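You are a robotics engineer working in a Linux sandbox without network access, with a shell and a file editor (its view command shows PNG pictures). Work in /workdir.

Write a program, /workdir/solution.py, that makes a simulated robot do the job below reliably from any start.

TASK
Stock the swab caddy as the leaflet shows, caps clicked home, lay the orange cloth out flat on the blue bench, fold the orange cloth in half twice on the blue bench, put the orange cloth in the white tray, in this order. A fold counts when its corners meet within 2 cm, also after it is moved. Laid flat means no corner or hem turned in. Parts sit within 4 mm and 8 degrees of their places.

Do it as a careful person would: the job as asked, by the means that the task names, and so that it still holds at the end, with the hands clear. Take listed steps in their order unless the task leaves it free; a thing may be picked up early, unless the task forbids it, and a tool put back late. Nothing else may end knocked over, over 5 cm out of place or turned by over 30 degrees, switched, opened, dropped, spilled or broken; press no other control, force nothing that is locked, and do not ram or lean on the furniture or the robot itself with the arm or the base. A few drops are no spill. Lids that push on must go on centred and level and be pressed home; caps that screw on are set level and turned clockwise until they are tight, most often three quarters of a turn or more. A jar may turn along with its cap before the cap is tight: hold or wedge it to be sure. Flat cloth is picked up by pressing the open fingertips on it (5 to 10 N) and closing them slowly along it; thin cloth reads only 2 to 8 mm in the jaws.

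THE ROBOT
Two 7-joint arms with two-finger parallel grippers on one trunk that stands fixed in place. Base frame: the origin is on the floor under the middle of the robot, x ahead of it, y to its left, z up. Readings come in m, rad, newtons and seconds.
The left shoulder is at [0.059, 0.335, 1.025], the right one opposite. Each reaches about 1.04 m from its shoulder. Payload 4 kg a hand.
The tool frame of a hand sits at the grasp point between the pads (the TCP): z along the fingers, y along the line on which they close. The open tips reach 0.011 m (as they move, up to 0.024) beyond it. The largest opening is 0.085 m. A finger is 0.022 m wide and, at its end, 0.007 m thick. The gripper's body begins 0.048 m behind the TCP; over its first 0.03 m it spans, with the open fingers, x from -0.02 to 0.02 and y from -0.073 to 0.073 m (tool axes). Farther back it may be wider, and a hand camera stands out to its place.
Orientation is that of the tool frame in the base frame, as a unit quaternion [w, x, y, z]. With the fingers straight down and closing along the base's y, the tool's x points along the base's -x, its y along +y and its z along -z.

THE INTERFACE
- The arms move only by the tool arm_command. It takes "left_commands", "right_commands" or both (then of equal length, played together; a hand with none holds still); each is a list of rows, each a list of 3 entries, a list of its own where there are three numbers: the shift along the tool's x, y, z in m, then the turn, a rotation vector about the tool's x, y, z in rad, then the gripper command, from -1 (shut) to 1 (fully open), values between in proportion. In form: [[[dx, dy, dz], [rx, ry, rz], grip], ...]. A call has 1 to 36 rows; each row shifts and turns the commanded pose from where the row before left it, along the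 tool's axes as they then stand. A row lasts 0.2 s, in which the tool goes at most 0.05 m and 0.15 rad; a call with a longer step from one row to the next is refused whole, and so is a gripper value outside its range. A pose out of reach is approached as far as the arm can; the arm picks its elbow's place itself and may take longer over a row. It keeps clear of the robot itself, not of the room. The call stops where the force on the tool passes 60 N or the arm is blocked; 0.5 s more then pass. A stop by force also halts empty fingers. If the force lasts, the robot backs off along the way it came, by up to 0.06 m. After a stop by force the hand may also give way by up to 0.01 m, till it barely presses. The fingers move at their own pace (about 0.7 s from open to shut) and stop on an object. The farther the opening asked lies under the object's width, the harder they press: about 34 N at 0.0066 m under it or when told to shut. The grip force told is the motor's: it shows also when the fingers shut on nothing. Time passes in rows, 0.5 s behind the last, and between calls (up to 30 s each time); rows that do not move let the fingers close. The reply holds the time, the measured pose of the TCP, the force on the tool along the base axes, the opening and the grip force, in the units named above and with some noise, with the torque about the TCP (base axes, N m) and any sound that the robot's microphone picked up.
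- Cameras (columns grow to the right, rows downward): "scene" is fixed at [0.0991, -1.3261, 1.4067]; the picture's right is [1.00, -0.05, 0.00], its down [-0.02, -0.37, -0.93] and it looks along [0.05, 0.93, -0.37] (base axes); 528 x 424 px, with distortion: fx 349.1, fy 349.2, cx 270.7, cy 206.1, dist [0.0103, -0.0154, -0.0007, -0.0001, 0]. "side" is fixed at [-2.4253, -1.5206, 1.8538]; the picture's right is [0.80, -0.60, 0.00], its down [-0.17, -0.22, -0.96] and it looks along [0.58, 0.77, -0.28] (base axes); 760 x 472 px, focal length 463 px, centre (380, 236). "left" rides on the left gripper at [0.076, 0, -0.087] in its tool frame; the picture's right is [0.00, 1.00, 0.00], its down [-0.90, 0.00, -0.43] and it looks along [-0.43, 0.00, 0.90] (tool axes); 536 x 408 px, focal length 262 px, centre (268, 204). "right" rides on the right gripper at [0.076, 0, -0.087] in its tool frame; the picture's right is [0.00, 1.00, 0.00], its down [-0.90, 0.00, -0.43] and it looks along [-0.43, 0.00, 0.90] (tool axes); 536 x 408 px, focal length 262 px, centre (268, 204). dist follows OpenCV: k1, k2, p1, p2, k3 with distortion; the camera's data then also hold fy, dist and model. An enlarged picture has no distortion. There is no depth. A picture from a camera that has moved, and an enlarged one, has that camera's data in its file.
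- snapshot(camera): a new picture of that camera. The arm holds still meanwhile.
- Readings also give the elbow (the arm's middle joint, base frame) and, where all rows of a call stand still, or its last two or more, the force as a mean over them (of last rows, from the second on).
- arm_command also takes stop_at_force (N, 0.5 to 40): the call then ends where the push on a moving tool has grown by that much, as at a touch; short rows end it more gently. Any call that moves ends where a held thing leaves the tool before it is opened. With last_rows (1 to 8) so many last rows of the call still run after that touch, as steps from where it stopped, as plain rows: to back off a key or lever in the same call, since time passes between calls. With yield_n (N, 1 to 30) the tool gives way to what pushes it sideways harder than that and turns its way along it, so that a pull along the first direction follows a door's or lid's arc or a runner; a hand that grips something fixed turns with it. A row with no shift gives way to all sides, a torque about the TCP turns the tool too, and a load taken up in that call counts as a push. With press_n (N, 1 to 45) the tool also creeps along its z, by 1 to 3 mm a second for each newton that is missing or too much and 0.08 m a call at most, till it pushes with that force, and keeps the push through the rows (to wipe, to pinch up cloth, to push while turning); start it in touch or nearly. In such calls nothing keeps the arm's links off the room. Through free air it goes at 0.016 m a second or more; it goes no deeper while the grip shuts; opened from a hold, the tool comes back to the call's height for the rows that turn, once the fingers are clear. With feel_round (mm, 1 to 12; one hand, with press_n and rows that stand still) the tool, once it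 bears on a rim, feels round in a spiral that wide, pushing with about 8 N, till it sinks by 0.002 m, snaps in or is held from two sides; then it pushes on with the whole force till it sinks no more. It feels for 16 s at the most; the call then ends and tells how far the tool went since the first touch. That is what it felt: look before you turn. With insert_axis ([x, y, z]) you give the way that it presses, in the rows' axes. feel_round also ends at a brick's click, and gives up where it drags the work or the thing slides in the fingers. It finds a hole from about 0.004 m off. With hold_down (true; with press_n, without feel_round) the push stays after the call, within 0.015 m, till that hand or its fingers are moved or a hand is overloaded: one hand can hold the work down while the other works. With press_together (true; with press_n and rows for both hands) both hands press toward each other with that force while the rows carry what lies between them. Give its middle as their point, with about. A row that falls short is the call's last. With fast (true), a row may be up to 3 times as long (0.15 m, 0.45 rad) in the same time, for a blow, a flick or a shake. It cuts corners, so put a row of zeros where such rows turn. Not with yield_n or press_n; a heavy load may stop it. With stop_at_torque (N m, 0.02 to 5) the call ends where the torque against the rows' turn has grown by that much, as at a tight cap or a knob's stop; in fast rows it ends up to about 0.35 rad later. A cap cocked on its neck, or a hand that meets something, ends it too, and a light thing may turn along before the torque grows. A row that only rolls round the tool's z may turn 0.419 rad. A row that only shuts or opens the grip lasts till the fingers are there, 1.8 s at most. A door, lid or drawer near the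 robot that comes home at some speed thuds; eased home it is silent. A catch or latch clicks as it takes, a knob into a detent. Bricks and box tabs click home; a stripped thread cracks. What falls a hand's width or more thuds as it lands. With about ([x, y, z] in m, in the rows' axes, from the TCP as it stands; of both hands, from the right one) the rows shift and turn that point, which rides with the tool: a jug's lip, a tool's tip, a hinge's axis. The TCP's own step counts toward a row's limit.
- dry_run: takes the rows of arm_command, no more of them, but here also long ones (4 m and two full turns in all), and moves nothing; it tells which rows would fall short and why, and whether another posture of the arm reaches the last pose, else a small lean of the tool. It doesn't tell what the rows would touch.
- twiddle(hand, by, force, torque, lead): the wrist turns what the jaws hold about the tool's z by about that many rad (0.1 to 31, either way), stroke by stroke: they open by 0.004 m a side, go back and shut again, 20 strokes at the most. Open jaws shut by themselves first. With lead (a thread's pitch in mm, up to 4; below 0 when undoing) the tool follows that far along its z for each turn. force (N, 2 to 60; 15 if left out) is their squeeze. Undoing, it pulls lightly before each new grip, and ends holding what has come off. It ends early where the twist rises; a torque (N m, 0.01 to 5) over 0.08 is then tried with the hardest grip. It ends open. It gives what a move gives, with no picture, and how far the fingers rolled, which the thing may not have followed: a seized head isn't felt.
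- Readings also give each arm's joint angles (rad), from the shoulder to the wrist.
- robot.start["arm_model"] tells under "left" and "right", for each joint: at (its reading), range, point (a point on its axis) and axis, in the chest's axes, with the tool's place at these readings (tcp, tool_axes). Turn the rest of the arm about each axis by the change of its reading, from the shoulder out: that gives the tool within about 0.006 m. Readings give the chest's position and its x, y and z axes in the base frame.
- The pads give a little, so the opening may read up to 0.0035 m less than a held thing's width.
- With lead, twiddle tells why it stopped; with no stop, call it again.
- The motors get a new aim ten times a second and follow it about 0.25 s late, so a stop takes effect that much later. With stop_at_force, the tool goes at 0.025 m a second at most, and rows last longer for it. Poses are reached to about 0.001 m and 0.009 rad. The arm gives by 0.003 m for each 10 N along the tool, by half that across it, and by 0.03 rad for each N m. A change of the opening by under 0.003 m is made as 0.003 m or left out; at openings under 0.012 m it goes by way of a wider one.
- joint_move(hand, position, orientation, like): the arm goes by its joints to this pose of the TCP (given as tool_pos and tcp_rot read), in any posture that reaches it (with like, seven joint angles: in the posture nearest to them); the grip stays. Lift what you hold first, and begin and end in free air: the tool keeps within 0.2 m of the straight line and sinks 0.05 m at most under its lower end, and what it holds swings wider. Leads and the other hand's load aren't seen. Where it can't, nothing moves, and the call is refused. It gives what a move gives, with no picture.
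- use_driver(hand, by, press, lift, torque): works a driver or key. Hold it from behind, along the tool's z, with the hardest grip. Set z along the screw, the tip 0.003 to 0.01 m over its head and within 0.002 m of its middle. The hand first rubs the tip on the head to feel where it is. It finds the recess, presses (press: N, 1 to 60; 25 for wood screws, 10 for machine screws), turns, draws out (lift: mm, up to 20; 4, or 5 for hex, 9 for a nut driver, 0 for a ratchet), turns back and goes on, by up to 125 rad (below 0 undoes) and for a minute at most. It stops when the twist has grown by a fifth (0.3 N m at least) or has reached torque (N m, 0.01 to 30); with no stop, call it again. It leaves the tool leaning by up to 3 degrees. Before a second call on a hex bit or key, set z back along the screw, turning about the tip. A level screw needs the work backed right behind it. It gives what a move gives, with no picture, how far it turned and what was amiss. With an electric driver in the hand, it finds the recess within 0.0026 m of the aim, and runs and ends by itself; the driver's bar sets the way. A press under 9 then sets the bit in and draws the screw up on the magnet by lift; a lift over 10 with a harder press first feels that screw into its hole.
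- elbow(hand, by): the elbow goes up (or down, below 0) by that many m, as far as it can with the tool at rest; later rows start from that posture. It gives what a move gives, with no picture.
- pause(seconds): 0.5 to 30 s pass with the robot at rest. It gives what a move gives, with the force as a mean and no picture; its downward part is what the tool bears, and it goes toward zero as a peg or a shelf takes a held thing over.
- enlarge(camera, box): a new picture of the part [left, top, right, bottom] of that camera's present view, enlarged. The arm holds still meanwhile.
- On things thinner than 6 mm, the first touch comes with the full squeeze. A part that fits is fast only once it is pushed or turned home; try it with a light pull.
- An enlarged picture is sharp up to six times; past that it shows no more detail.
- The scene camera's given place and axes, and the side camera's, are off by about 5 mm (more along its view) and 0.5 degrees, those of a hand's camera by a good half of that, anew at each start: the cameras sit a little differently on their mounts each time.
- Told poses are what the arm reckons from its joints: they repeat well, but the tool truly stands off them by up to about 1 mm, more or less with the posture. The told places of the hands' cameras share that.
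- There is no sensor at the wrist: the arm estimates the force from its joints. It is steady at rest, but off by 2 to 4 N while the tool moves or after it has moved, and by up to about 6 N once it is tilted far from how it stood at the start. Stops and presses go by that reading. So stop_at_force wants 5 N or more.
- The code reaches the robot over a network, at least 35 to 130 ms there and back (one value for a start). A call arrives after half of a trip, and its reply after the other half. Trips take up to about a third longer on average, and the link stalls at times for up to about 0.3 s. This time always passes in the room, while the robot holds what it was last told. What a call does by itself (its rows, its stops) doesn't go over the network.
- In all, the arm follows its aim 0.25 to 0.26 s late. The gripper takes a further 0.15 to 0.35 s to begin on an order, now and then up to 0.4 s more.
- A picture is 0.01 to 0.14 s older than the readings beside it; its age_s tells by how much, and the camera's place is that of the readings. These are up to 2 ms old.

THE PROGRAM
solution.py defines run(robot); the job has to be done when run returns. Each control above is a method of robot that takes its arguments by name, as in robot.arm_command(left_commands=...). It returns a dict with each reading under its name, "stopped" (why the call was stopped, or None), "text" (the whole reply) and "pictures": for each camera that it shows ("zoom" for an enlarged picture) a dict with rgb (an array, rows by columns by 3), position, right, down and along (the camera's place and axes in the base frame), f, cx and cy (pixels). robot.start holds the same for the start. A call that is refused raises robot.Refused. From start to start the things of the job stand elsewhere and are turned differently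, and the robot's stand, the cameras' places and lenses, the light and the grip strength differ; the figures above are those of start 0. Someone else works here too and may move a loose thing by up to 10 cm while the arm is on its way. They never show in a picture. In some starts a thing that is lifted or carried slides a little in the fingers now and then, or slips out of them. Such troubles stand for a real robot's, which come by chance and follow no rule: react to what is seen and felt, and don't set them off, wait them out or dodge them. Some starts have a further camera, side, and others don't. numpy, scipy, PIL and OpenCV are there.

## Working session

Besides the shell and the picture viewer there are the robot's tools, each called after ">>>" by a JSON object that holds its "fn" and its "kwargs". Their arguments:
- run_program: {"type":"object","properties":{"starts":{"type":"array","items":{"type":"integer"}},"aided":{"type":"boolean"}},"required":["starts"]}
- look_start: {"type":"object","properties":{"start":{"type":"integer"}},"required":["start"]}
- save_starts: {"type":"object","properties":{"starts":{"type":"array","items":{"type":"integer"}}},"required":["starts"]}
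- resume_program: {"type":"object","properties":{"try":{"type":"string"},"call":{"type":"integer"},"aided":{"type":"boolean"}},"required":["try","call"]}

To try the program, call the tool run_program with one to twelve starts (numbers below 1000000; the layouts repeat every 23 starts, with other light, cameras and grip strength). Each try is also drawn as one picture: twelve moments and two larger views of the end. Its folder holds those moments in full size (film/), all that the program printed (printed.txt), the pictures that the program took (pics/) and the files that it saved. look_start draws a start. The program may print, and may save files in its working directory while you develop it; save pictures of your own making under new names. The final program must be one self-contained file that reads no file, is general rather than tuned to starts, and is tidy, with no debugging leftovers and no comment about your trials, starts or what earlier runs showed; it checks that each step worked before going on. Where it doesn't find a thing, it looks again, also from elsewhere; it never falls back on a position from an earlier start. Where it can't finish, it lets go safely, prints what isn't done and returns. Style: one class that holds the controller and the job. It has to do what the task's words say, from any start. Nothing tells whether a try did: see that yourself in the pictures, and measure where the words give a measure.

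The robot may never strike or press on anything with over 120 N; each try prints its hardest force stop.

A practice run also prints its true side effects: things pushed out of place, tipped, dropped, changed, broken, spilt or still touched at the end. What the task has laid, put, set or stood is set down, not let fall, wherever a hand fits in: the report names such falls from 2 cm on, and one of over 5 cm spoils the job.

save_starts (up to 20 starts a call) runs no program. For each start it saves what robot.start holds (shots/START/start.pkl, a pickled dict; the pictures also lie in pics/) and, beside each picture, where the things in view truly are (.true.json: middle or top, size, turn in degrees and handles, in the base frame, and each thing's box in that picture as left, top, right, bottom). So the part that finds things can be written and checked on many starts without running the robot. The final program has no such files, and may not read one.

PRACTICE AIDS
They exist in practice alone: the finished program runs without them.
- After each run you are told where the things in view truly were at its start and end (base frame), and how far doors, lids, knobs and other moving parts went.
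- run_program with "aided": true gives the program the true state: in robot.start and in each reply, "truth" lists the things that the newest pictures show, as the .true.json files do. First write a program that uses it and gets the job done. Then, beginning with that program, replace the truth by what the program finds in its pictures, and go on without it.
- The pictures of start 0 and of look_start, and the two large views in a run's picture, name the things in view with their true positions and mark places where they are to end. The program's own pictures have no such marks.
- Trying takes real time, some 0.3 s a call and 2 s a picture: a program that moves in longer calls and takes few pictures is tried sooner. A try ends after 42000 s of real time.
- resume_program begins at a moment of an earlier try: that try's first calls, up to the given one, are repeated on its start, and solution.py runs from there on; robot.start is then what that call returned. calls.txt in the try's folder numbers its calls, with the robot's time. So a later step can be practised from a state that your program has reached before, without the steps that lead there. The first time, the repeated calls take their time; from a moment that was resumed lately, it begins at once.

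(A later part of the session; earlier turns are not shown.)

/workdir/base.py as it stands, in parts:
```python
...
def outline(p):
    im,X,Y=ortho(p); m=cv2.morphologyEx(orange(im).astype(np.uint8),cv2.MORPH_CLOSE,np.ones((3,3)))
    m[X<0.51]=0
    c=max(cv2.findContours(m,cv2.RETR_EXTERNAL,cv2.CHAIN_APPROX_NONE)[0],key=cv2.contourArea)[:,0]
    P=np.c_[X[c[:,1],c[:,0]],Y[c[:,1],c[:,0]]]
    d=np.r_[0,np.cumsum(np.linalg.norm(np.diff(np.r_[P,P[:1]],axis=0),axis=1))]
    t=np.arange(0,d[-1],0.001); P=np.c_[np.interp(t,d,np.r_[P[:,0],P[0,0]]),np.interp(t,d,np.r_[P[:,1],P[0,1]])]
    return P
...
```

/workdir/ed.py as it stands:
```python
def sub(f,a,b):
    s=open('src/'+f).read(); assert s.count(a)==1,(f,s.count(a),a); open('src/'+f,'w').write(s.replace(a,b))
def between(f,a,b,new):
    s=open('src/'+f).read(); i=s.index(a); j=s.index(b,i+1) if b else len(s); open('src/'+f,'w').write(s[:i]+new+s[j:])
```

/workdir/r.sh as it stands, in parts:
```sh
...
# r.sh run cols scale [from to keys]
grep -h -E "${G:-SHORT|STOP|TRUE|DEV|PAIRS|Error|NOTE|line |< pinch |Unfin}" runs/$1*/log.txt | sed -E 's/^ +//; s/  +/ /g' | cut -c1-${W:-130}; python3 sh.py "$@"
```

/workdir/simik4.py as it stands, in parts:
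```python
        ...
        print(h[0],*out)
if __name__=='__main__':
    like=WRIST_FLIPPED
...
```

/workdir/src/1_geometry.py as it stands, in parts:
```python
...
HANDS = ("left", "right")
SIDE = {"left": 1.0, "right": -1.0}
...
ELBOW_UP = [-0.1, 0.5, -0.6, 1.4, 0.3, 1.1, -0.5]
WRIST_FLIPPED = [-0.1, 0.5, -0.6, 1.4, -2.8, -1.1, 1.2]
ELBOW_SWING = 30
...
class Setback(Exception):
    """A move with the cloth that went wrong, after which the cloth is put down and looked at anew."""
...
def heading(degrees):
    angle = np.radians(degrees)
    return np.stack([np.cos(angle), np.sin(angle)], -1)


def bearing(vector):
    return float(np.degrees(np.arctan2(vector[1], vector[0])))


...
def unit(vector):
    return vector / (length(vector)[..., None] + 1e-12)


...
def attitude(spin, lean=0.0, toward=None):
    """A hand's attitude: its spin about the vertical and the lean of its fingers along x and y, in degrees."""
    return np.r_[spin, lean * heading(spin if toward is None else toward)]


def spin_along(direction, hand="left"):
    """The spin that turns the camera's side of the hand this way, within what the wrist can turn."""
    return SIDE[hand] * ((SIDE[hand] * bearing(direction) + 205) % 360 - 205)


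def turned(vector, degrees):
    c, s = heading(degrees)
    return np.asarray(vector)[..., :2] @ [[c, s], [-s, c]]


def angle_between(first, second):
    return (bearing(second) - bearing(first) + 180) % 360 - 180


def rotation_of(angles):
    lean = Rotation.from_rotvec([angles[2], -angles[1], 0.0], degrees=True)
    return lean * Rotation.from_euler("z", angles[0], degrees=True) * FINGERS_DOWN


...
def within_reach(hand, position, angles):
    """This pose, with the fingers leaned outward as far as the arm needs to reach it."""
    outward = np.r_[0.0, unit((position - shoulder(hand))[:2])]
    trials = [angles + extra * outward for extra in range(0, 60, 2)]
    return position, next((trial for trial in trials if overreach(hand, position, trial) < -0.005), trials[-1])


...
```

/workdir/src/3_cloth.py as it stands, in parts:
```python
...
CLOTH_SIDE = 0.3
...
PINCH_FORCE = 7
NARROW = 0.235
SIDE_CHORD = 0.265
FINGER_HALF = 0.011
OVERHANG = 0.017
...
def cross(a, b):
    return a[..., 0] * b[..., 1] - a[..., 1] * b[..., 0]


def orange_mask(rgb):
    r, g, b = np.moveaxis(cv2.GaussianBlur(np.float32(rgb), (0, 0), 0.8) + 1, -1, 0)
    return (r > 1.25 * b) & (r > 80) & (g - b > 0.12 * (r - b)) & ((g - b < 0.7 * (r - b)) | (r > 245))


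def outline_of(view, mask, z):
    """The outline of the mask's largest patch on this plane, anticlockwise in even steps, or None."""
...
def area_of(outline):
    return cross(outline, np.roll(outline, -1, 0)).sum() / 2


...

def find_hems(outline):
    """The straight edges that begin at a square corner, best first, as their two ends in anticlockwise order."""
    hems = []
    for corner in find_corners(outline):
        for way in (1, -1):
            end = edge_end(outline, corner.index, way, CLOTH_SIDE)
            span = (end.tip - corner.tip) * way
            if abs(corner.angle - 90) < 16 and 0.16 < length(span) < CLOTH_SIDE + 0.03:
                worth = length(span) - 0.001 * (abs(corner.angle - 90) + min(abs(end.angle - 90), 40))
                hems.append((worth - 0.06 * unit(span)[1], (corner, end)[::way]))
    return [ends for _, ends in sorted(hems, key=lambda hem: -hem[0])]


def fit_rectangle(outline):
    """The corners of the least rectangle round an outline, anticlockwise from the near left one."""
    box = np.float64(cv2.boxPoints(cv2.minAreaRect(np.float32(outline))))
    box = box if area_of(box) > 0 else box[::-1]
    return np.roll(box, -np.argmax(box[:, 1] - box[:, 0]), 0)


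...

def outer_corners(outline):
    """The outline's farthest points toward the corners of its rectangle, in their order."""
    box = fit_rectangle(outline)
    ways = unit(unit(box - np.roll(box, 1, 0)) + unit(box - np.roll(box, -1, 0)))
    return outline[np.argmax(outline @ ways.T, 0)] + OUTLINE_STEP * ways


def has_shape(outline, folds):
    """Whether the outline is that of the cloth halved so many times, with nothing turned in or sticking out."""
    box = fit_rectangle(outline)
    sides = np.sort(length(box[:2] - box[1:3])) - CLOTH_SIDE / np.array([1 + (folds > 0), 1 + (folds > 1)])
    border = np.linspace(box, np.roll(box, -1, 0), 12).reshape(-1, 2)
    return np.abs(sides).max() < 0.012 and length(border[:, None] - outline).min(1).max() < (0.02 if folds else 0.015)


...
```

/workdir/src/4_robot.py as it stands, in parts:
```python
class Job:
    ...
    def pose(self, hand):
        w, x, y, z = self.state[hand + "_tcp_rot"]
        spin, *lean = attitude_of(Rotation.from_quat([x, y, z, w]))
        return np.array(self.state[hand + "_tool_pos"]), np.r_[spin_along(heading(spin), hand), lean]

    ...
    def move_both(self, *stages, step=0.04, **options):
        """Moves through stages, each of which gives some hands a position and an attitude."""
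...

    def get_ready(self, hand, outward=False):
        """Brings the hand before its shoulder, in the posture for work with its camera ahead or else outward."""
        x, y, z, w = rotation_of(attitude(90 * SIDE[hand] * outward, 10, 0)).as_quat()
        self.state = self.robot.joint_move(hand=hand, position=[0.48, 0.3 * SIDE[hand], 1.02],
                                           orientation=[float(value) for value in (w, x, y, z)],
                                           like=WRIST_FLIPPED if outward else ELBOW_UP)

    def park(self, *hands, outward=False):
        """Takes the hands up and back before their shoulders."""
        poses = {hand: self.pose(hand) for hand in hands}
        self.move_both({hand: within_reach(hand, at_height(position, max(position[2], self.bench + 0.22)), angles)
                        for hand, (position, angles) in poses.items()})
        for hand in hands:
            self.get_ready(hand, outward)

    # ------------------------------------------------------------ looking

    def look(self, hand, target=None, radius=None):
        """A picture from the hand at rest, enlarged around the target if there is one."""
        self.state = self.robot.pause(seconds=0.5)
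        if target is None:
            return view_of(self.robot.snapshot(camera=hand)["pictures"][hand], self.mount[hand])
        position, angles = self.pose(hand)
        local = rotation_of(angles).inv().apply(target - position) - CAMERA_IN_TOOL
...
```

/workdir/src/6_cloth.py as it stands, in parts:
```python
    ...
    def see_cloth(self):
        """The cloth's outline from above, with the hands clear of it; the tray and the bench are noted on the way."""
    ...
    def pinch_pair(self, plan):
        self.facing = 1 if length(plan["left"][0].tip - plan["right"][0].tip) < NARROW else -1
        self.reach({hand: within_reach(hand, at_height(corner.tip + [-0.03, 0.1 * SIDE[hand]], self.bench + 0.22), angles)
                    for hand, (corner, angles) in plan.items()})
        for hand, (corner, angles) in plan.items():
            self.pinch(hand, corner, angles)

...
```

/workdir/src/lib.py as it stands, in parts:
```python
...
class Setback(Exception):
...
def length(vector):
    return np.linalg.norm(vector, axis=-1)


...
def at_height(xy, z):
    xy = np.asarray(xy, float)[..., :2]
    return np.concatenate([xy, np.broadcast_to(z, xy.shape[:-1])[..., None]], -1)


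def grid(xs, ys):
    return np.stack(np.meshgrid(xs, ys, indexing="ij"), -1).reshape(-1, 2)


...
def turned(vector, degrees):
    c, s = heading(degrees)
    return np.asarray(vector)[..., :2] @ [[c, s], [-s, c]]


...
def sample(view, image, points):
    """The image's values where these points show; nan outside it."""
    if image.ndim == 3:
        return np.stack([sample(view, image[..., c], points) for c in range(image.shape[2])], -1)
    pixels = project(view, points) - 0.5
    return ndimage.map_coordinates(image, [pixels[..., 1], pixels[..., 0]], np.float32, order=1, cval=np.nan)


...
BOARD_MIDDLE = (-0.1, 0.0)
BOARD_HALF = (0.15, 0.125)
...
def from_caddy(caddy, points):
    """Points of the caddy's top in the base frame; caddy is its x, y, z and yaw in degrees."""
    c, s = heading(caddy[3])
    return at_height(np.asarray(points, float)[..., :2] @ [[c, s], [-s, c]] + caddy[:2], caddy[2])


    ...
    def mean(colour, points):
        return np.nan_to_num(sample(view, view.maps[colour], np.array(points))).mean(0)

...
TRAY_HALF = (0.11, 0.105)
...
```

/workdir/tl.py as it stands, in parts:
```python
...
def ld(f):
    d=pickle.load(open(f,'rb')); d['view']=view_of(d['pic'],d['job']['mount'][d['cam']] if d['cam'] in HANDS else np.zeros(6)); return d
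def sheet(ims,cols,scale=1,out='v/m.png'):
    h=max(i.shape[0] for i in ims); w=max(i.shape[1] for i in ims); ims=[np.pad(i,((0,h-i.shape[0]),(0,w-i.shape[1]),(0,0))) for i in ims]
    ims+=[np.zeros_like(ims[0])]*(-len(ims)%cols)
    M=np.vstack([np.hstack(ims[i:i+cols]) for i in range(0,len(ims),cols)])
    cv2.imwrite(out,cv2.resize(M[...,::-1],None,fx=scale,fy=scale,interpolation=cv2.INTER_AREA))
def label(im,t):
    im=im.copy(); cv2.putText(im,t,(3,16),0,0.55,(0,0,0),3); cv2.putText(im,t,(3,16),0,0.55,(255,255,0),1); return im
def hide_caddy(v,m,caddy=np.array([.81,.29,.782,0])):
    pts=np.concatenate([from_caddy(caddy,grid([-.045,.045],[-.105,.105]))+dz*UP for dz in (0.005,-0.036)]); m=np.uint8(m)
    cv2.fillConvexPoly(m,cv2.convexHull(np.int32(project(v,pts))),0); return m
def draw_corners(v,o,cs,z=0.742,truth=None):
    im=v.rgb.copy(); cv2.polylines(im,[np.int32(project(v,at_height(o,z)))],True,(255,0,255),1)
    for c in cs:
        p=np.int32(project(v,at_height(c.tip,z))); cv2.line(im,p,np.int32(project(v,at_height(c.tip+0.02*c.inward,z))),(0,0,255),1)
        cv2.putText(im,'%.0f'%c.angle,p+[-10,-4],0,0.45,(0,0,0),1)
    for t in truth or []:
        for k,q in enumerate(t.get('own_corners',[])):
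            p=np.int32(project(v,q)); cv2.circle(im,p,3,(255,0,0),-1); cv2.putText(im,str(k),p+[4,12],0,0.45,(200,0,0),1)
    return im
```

View /workdir/v/m.png

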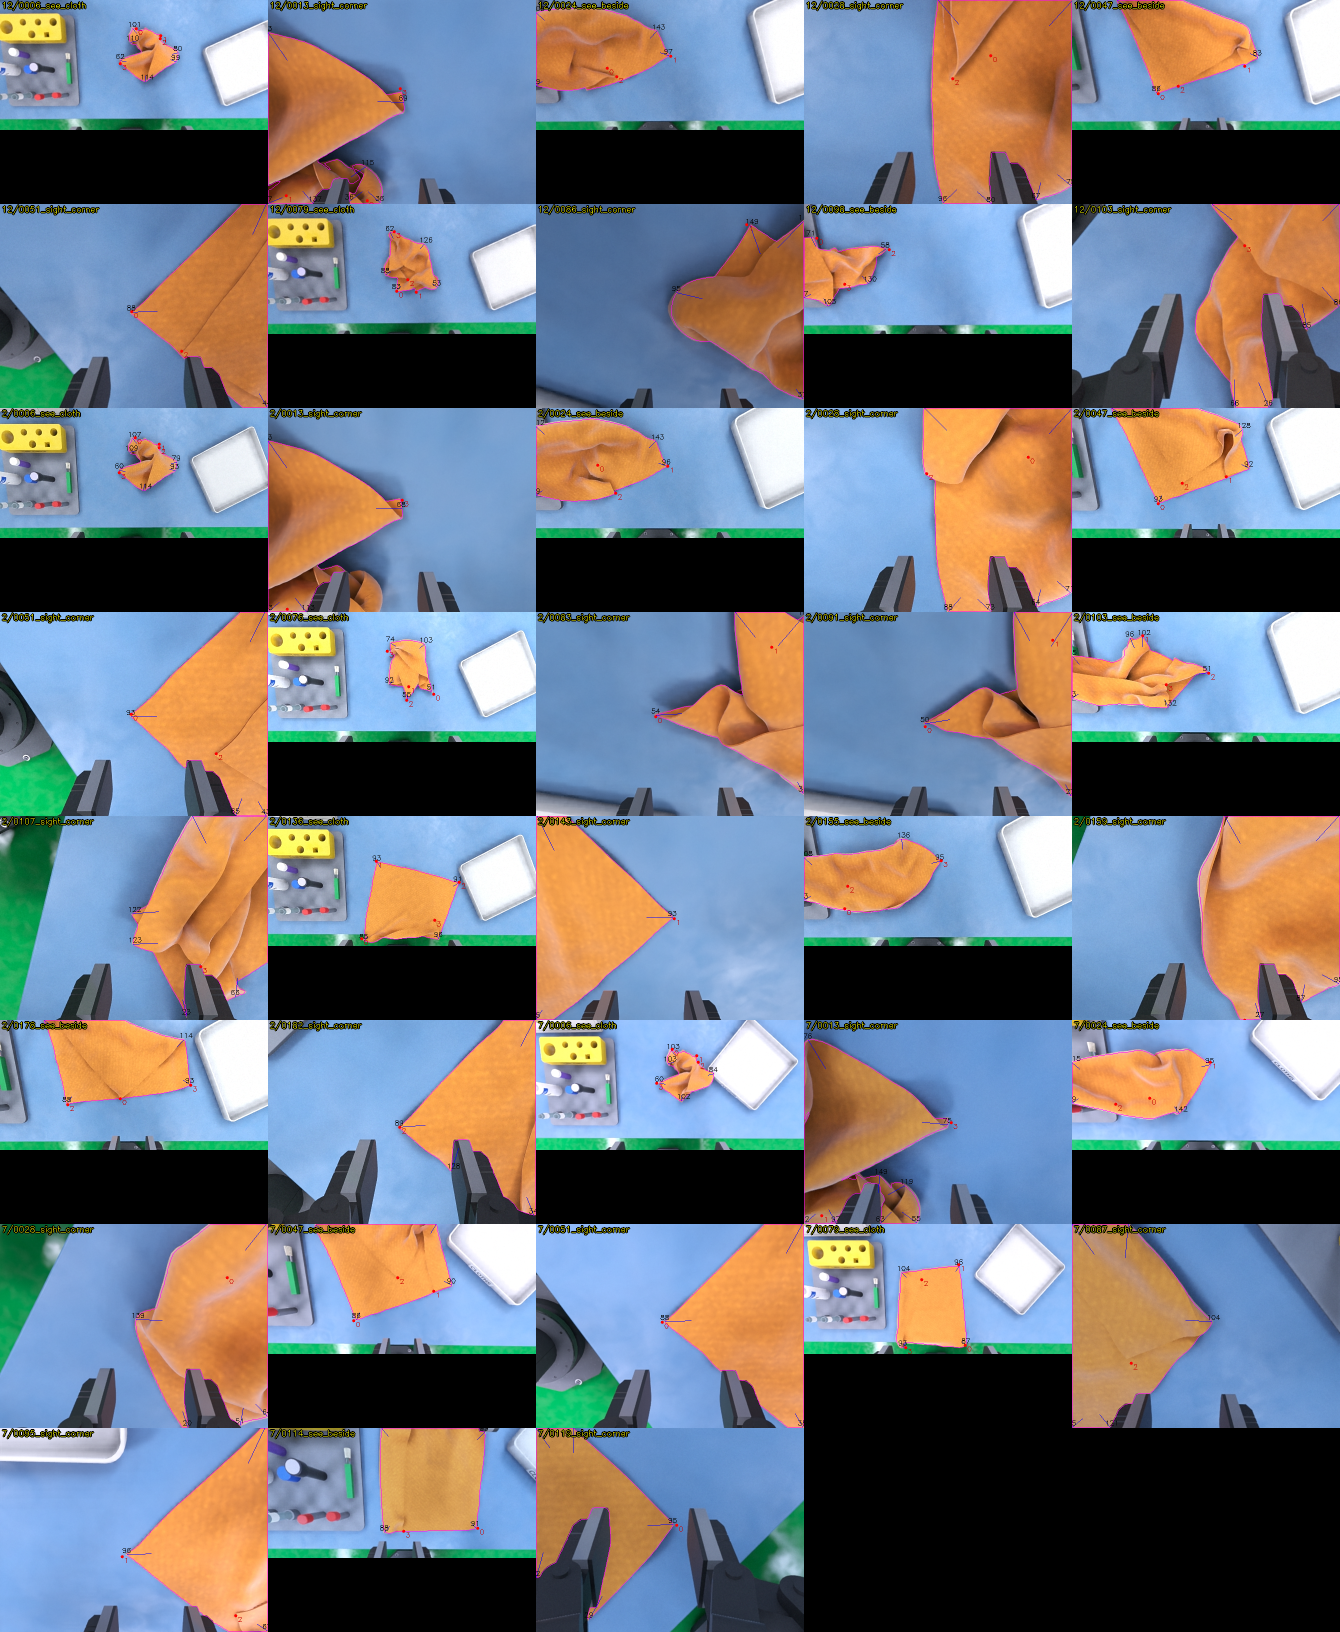

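```bash
cd /workdir && for s in 2 12; do grep -B5 "Setback a hand" runs/054_start$s/log.txt | sed -E 's/^ +//' | cut -c1-200; done; ls runs/054_start7/film | tail -5; python3 - <<'E'
import cv2,glob,numpy as np
ims=[]
for s in (7,2,12):
    f=sorted(glob.glob(f'runs/054_start{s}/film/*'))
    im=cv2.imread(f'runs/054_start{s}/film.png'); print(im.shape)
    ims.append(im[-480:])
cv2.imwrite('v/m.png',cv2.resize(np.vstack(ims),None,fx=0.8,fy=0.8,interpolation=cv2.INTER_AREA))
E
```

```text
< pinch None
> stretch
#187 t394.3 l [0.8071, 0.1022, 0.9392] F[0.2, -0.7, 0.6] op 0.0019 r [0.6182, 0.0642, 0.9396] F[1.3, -0.8, -2.4] op 0.0015  
#188 t397.4 l [0.563, 0.0687, 1.0929] F[14.6, -6.3, -2.6] op 0.0019 r [0.5542, -0.1131, 1.0958] F[-13.4, 5.1, -1.2] op 0.0015  
#189 t398.1 l [0.5622, 0.0701, 1.092] F[26.6, -12.4, -2.6] op 0.0019 r [0.5532, -0.1121, 1.095] F[-25.5, 10.3, 0.3] op 0.0015  
NOTE Setback a hand did not get to its place
> spread left
> stretch
#108 t228.3 l [0.6489, 0.1956, 0.9403] F[-1.3, -2.6, 0.6] op 0.0032 r [0.6245, 0.0756, 0.9391] F[1.3, 1.3, -0.2] op 0.0032  
#109 t230.9 l [0.5636, 0.0616, 1.0879] F[13.1, -1.2, -5.8] op 0.0032 r [0.5539, -0.105, 1.1014] F[-13.0, -0.5, 5.4] op 0.0032  
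#110 t231.7 l [0.564, 0.0644, 1.0866] F[26.9, -0.1, -14.1] op 0.0032 r [0.5544, -0.1031, 1.0996] F[-26.8, -2.4, 14.2] op 0.0032  
NOTE Setback a hand did not get to its place
07_140s.png
08_168s.png
09_201s.png
10_223s.png
11_255s.png
(1000, 1280, 3)
(1000, 1280, 3)
(1000, 1280, 3)
```

View /workdir/v/m.png

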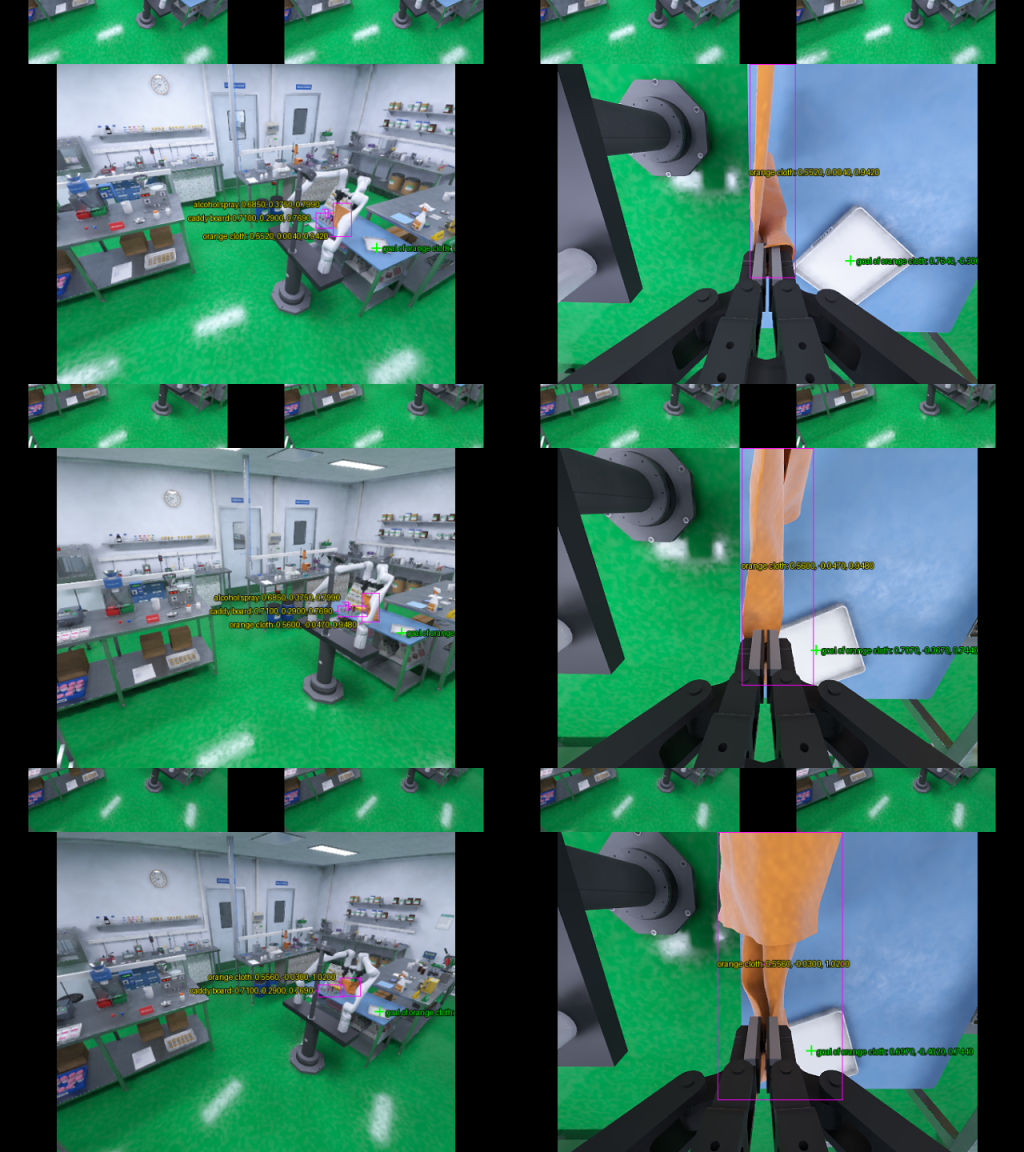

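```bash
cd /workdir && cat > t1.py <<'E'
from tl import *
ims=[]
def plan(d,c,r=0.2,s=0.001):
    v=d['view']; t=np.arange(-r,r,s); P=at_height(grid(c[0]-t,c[1]-t),0.742)
    im=np.uint8(np.nan_to_num(sample(v,v.rgb,P)).reshape(len(t),len(t),3))
    for tr in d['truth']:
        for k,q in enumerate(tr.get('own_corners',[])):
            p=np.int32([(c[1]+r-q[1])/s,(c[0]+r-q[0])/s]); cv2.putText(im,str(k),p+[4,12],0,0.45,(200,0,0),1); cv2.circle(im,p,1,(255,0,0),-1)
    return im
if __name__=='__main__':
  for s,n in ((7,79),(2,136),(7,47),(12,47),(2,47),(2,178),(7,24),(12,24)):
    d=ld(glob.glob(f'runs/054_start{s}/{n:04d}*.pkl')[0]); ims.append(label(plan(d,(0.66,-0.03)),f'{s}/{n}'))
  sheet(ims,4,1)
E
python3 t1.py
```

```text
(no output)
```

View /workdir/v/m.png

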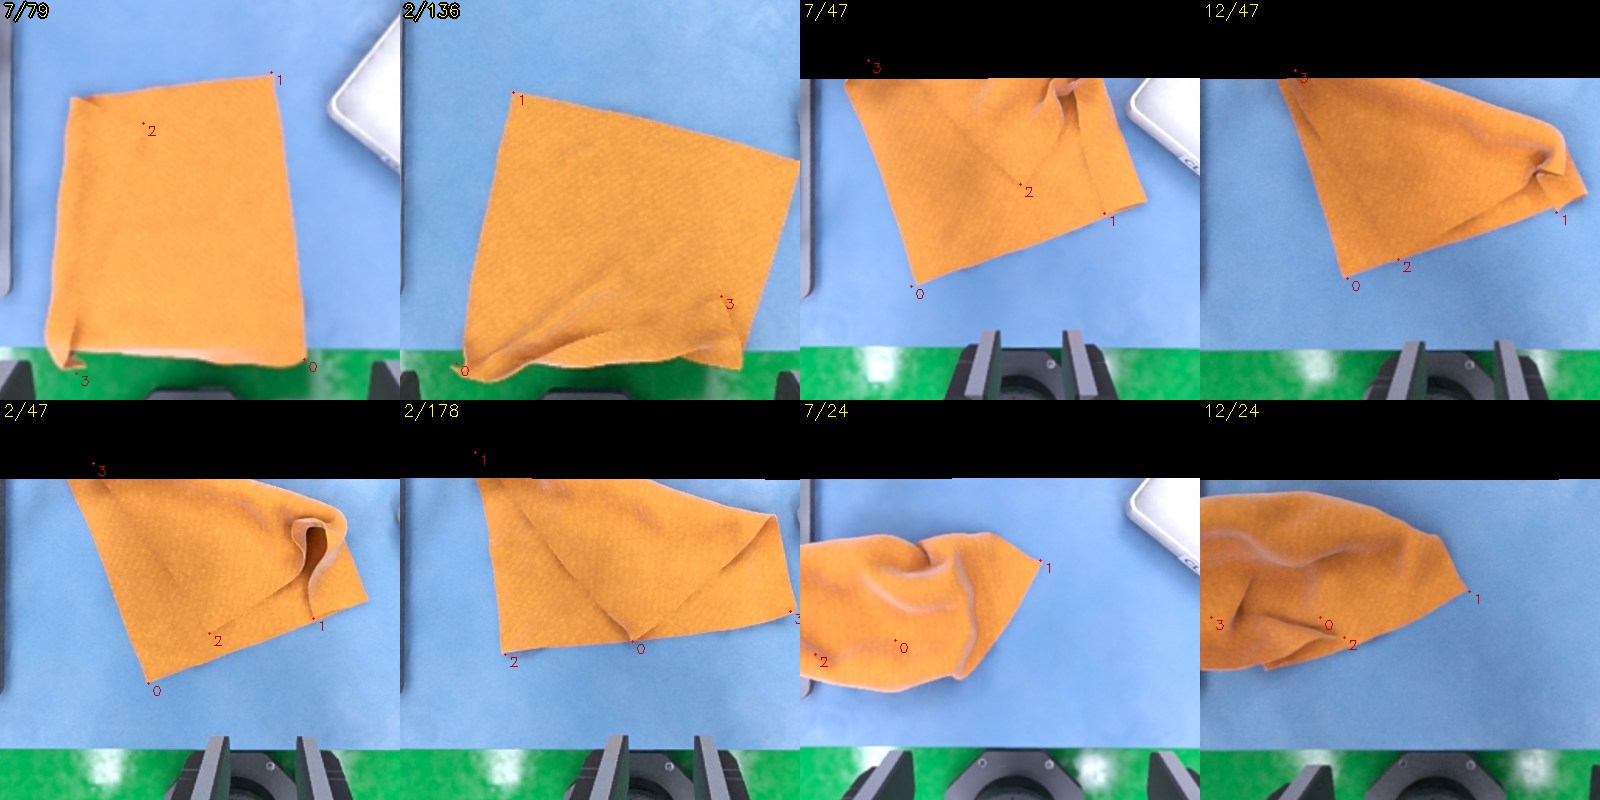

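```bash
cd /workdir && cat > t2.py <<'E'
from tl import *
import json
sq=grid(*[np.linspace(-1,1,41)]*2); sq=sq[np.abs(sq).max(1)==1]
board=from_caddy(np.array([.81,.29,.782,0.]),BOARD_MIDDLE+sq*BOARD_HALF)[:,:2]
out=[]
for s in range(23):
    T={}
    for f in glob.glob(f'shots/{s}/pics/*.true.json'):
        j=json.load(open(f)); j=j if isinstance(j,list) else j.get('things',j)
        for t in j:
            if t['name']=='cloth tray': T=t
    if not T: continue
    c=T['centre']; yaw=[v for k,v in T.items() if 'yaw' in k or 'turn' in k][0]
    rim=turned(sq*TRAY_HALF,yaw)+c[:2]; pts=np.r_[rim,board]; r=[]
    for x in (0.58,0.61,0.66):
        ys=np.arange(-0.15,0.05,0.005); d=[length(pts-[x,y]).min() for y in ys]; r.append('%d@%d'%(1000*max(d),1000*ys[np.argmax(d)]))
    out.append(f'{s}: '+' '.join(r))
print(' | '.join(out))
E
python3 t2.py
```

```text
1: 245@-79 240@-74 228@-64 | 2: 221@-59 215@-49 202@-39 | 3: 208@-44 207@-44 210@-44 | 4: 205@-39 200@-34 195@-34 | 5: 195@-29 190@-24 180@-19 | 7: 201@-39 187@-24 170@-4 | 9: 245@-79 243@-79 243@-79 | 12: 236@-74 230@-64 220@-54 | 15: 222@-59 215@-49 210@-44 | 18: 194@-29 194@-29 200@-34 | 20: 240@-79 239@-74 234@-69 | 22: 191@-29 185@-19 175@-9
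```

```bash
cd /workdir && cp src/6_cloth.py old/6_cloth_v2.py && cp src/3_cloth.py old/3_cloth_v2.py && python3 - <<'E'
from ed import *
sub('1_geometry.py','WRIST_FLIPPED = [-0.1, 0.5, -0.6, 1.4, -2.8, -1.1, 1.2]','WRIST_FLIPPED = [-0.8, 0.5, -1.3, 1.7, -2.6, -1.2, 1.0]')
between('1_geometry.py','def spin_along','def turned','''def spin_along(direction, hand="left", flipped=False):
    """The spin that turns the camera's side of the hand this way, within what the wrist can turn."""
    least = -40 if flipped else -205
    return SIDE[hand] * ((SIDE[hand] * bearing(direction) - least) % 360 + least)


''')
sub('4_robot.py','''        self.facing = 1
        self.by_hem = False
''','''        self.flipped = dict.fromkeys(HANDS, False)
        self.combings = 0
''')
sub('4_robot.py','spin_along(heading(spin), hand), lean]','spin_along(heading(spin), hand, self.flipped[hand]), lean]')
between('4_robot.py','    def get_ready','    # ------------------------------------------------------------ looking','''    def get_ready(self, hand, flipped=False):
        """Brings the hand before its shoulder, its camera ahead or, with the wrist flipped, outward."""
        x, y, z, w = rotation_of(attitude(60 * SIDE[hand] * flipped, 10, 0)).as_quat()
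        self.state = self.robot.joint_move(hand=hand, position=[0.48, 0.3 * SIDE[hand], 1.02],
                                           orientation=[float(value) for value in (w, x, y, z)],
                                           like=WRIST_FLIPPED if flipped else ELBOW_UP)
        self.flipped[hand] = flipped

    def park(self, *hands, flipped=True):
        """Takes the hands up and back before their shoulders."""
        poses = {hand: self.pose(hand) for hand in hands}
        low = {hand: within_reach(hand, at_height(position, self.bench + 0.22), angles)
               for hand, (position, angles) in poses.items() if position[2] < self.bench + 0.2}
        if low:
            self.move_both(low)
        for hand in hands:
            self.get_ready(hand, flipped)

''')
between('3_cloth.py','def find_hems','def fit_rectangle','''def find_sides(outline):
    """The outline's long straight sides: their ends in anticlockwise order, inward bearing and how like a hem each is."""
    vertices = cv2.approxPolyDP(np.float32(outline), 0.012, True)[:, 0]
    spans = np.roll(vertices, -1, 0) - vertices
    sides = []
    for index in np.flatnonzero(length(spans) > 0.12):
        along, inward = turned(outline - vertices[index], -bearing(spans[index])).T
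        share = along / length(spans[index])
        points = outline[(np.abs(share - 0.5) < 0.42) & (np.abs(inward) < 0.02)]
        way = unit(points[len(points) // 2] - points.mean(0) + spans[index] * 100)
        axis = np.linalg.svd(points - points.mean(0), full_matrices=False)[2][0]
        way = axis * np.sign(axis @ way)
        run = (outline[(np.abs(share - 0.5) < 0.6) & (np.abs(inward) < 0.025)] - points.mean(0)) @ way
        turns = [abs(angle_between(spans[index + step - 1], spans[(index + step) % len(spans)]) - 90) for step in (0, 1)]
        sides.append(SimpleNamespace(
            ends=points.mean(0) + np.outer([run.min(), run.max()], way), way=bearing(turned(way, 90)),
            flaw=abs(np.ptp(run) - CLOTH_SIDE) + 0.001 * np.minimum(turns, 30).sum() + 3 * cross(points, way).std()))
    return sides


def side_facing(sides, way):
    """The side whose inward bearing is nearest to this one."""
    side = max(sides, key=lambda side: heading(side.way) @ heading(way), default=None)
    if side is None or heading(side.way) @ heading(way) < 0.5:
        raise Setback("the cloth has no straight side there")
    return side


''')
sub('3_cloth.py','''        way = unit(points[len(points) // 2] - points.mean(0) + spans[index] * 100)
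''','')
sub('3_cloth.py','np.sign(axis @ way)','np.sign(axis @ spans[index])')
between('3_cloth.py','def outer_corners','def has_shape','')
sub('3_cloth.py','NARROW = 0.235\nSIDE_CHORD = 0.265\n','')
E
./build.sh >/dev/null; cat > t1.py <<'E'
from tl import *
for f in sorted(glob.glob('runs/05[2-4]*/*see_cloth.pkl')):
    d=ld(f); v=d['view']; o=outline_of(v,hide_caddy(v,orange_mask(v.rgb)),0.742)
    if area_of(o)>0.02: print(f[5:21],'%.2f'%(area_of(o)/.09),*['%d:%d f%d%s'%(s.way,1000*length(s.ends[0]-s.ends[1]),1000*s.flaw,str(np.round(s.ends*1000).astype(int).tolist()).replace(' ','') if abs(s.way)<20 else '') for s in find_sides(o)])
E
python3 t1.py
```

```text
052_start1/0100_ 0.94 -91:289 f14 -1:288 f14[[510,121],[502,-168]] 87:294 f9 178:294 f11
052_start1/0119_ 0.94 -179:294 f10 -89:285 f17 0:290 f13[[494,120],[494,-170]] 90:292 f10
052_start1/0166_ 0.48 -92:145 f161 -1:296 f8[[545,121],[536,-175]] 87:144 f160 177:301 f6
052_start1/0172_ 0.48 -91:146 f160 -1:295 f9[[545,121],[536,-175]] 87:144 f159 177:300 f5
052_start1/0191_ 0.48 -90:298 f5 0:145 f161[[488,55],[490,-91]] 89:293 f10 179:144 f158
052_start1/0208_ 0.47 -90:300 f5 0:145 f162[[488,54],[490,-91]] 89:292 f12 178:144 f161
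052_start1/0225_ 0.47 -90:299 f5 0:145 f163[[488,55],[489,-91]] 89:292 f12 178:143 f161
053_start1/0194_ 0.47 -90:299 f5 0:146 f162[[488,55],[489,-92]] 89:292 f12 179:145 f159
053_start1/0236_ 0.24 -92:149 f153 -2:150 f153[[563,57],[556,-94]] 89:150 f152 177:149 f153
053_start1/0242_ 0.24 -92:149 f153 -2:149 f152[[563,56],[556,-93]] 90:149 f152 177:149 f152
053_start1/0261_ 0.24 -93:149 f153 -3:150 f155[[499,54],[489,-96]] 88:150 f152 177:149 f152
053_start1/0280_ 0.24 -91:149 f152 -2:151 f153[[495,52],[488,-99]] 90:149 f154 178:147 f154
054_start12/0079 0.28 -101:144 f195 4:150 f176[[628,-10],[640,-161]] 104:146 f218 156:138 f204
054_start2/0076_ 0.23 -96:147 f173 100:174 f175
054_start2/0136_ 0.79 -101:287 f34 5:238 f118[[483,108],[505,-129]] 72:218 f91 166:295 f13
054_start7/0079_ 0.70 -172:209 f105 -95:255 f90 -5:246 f95[[515,110],[491,-135]] 96:289 f20
```

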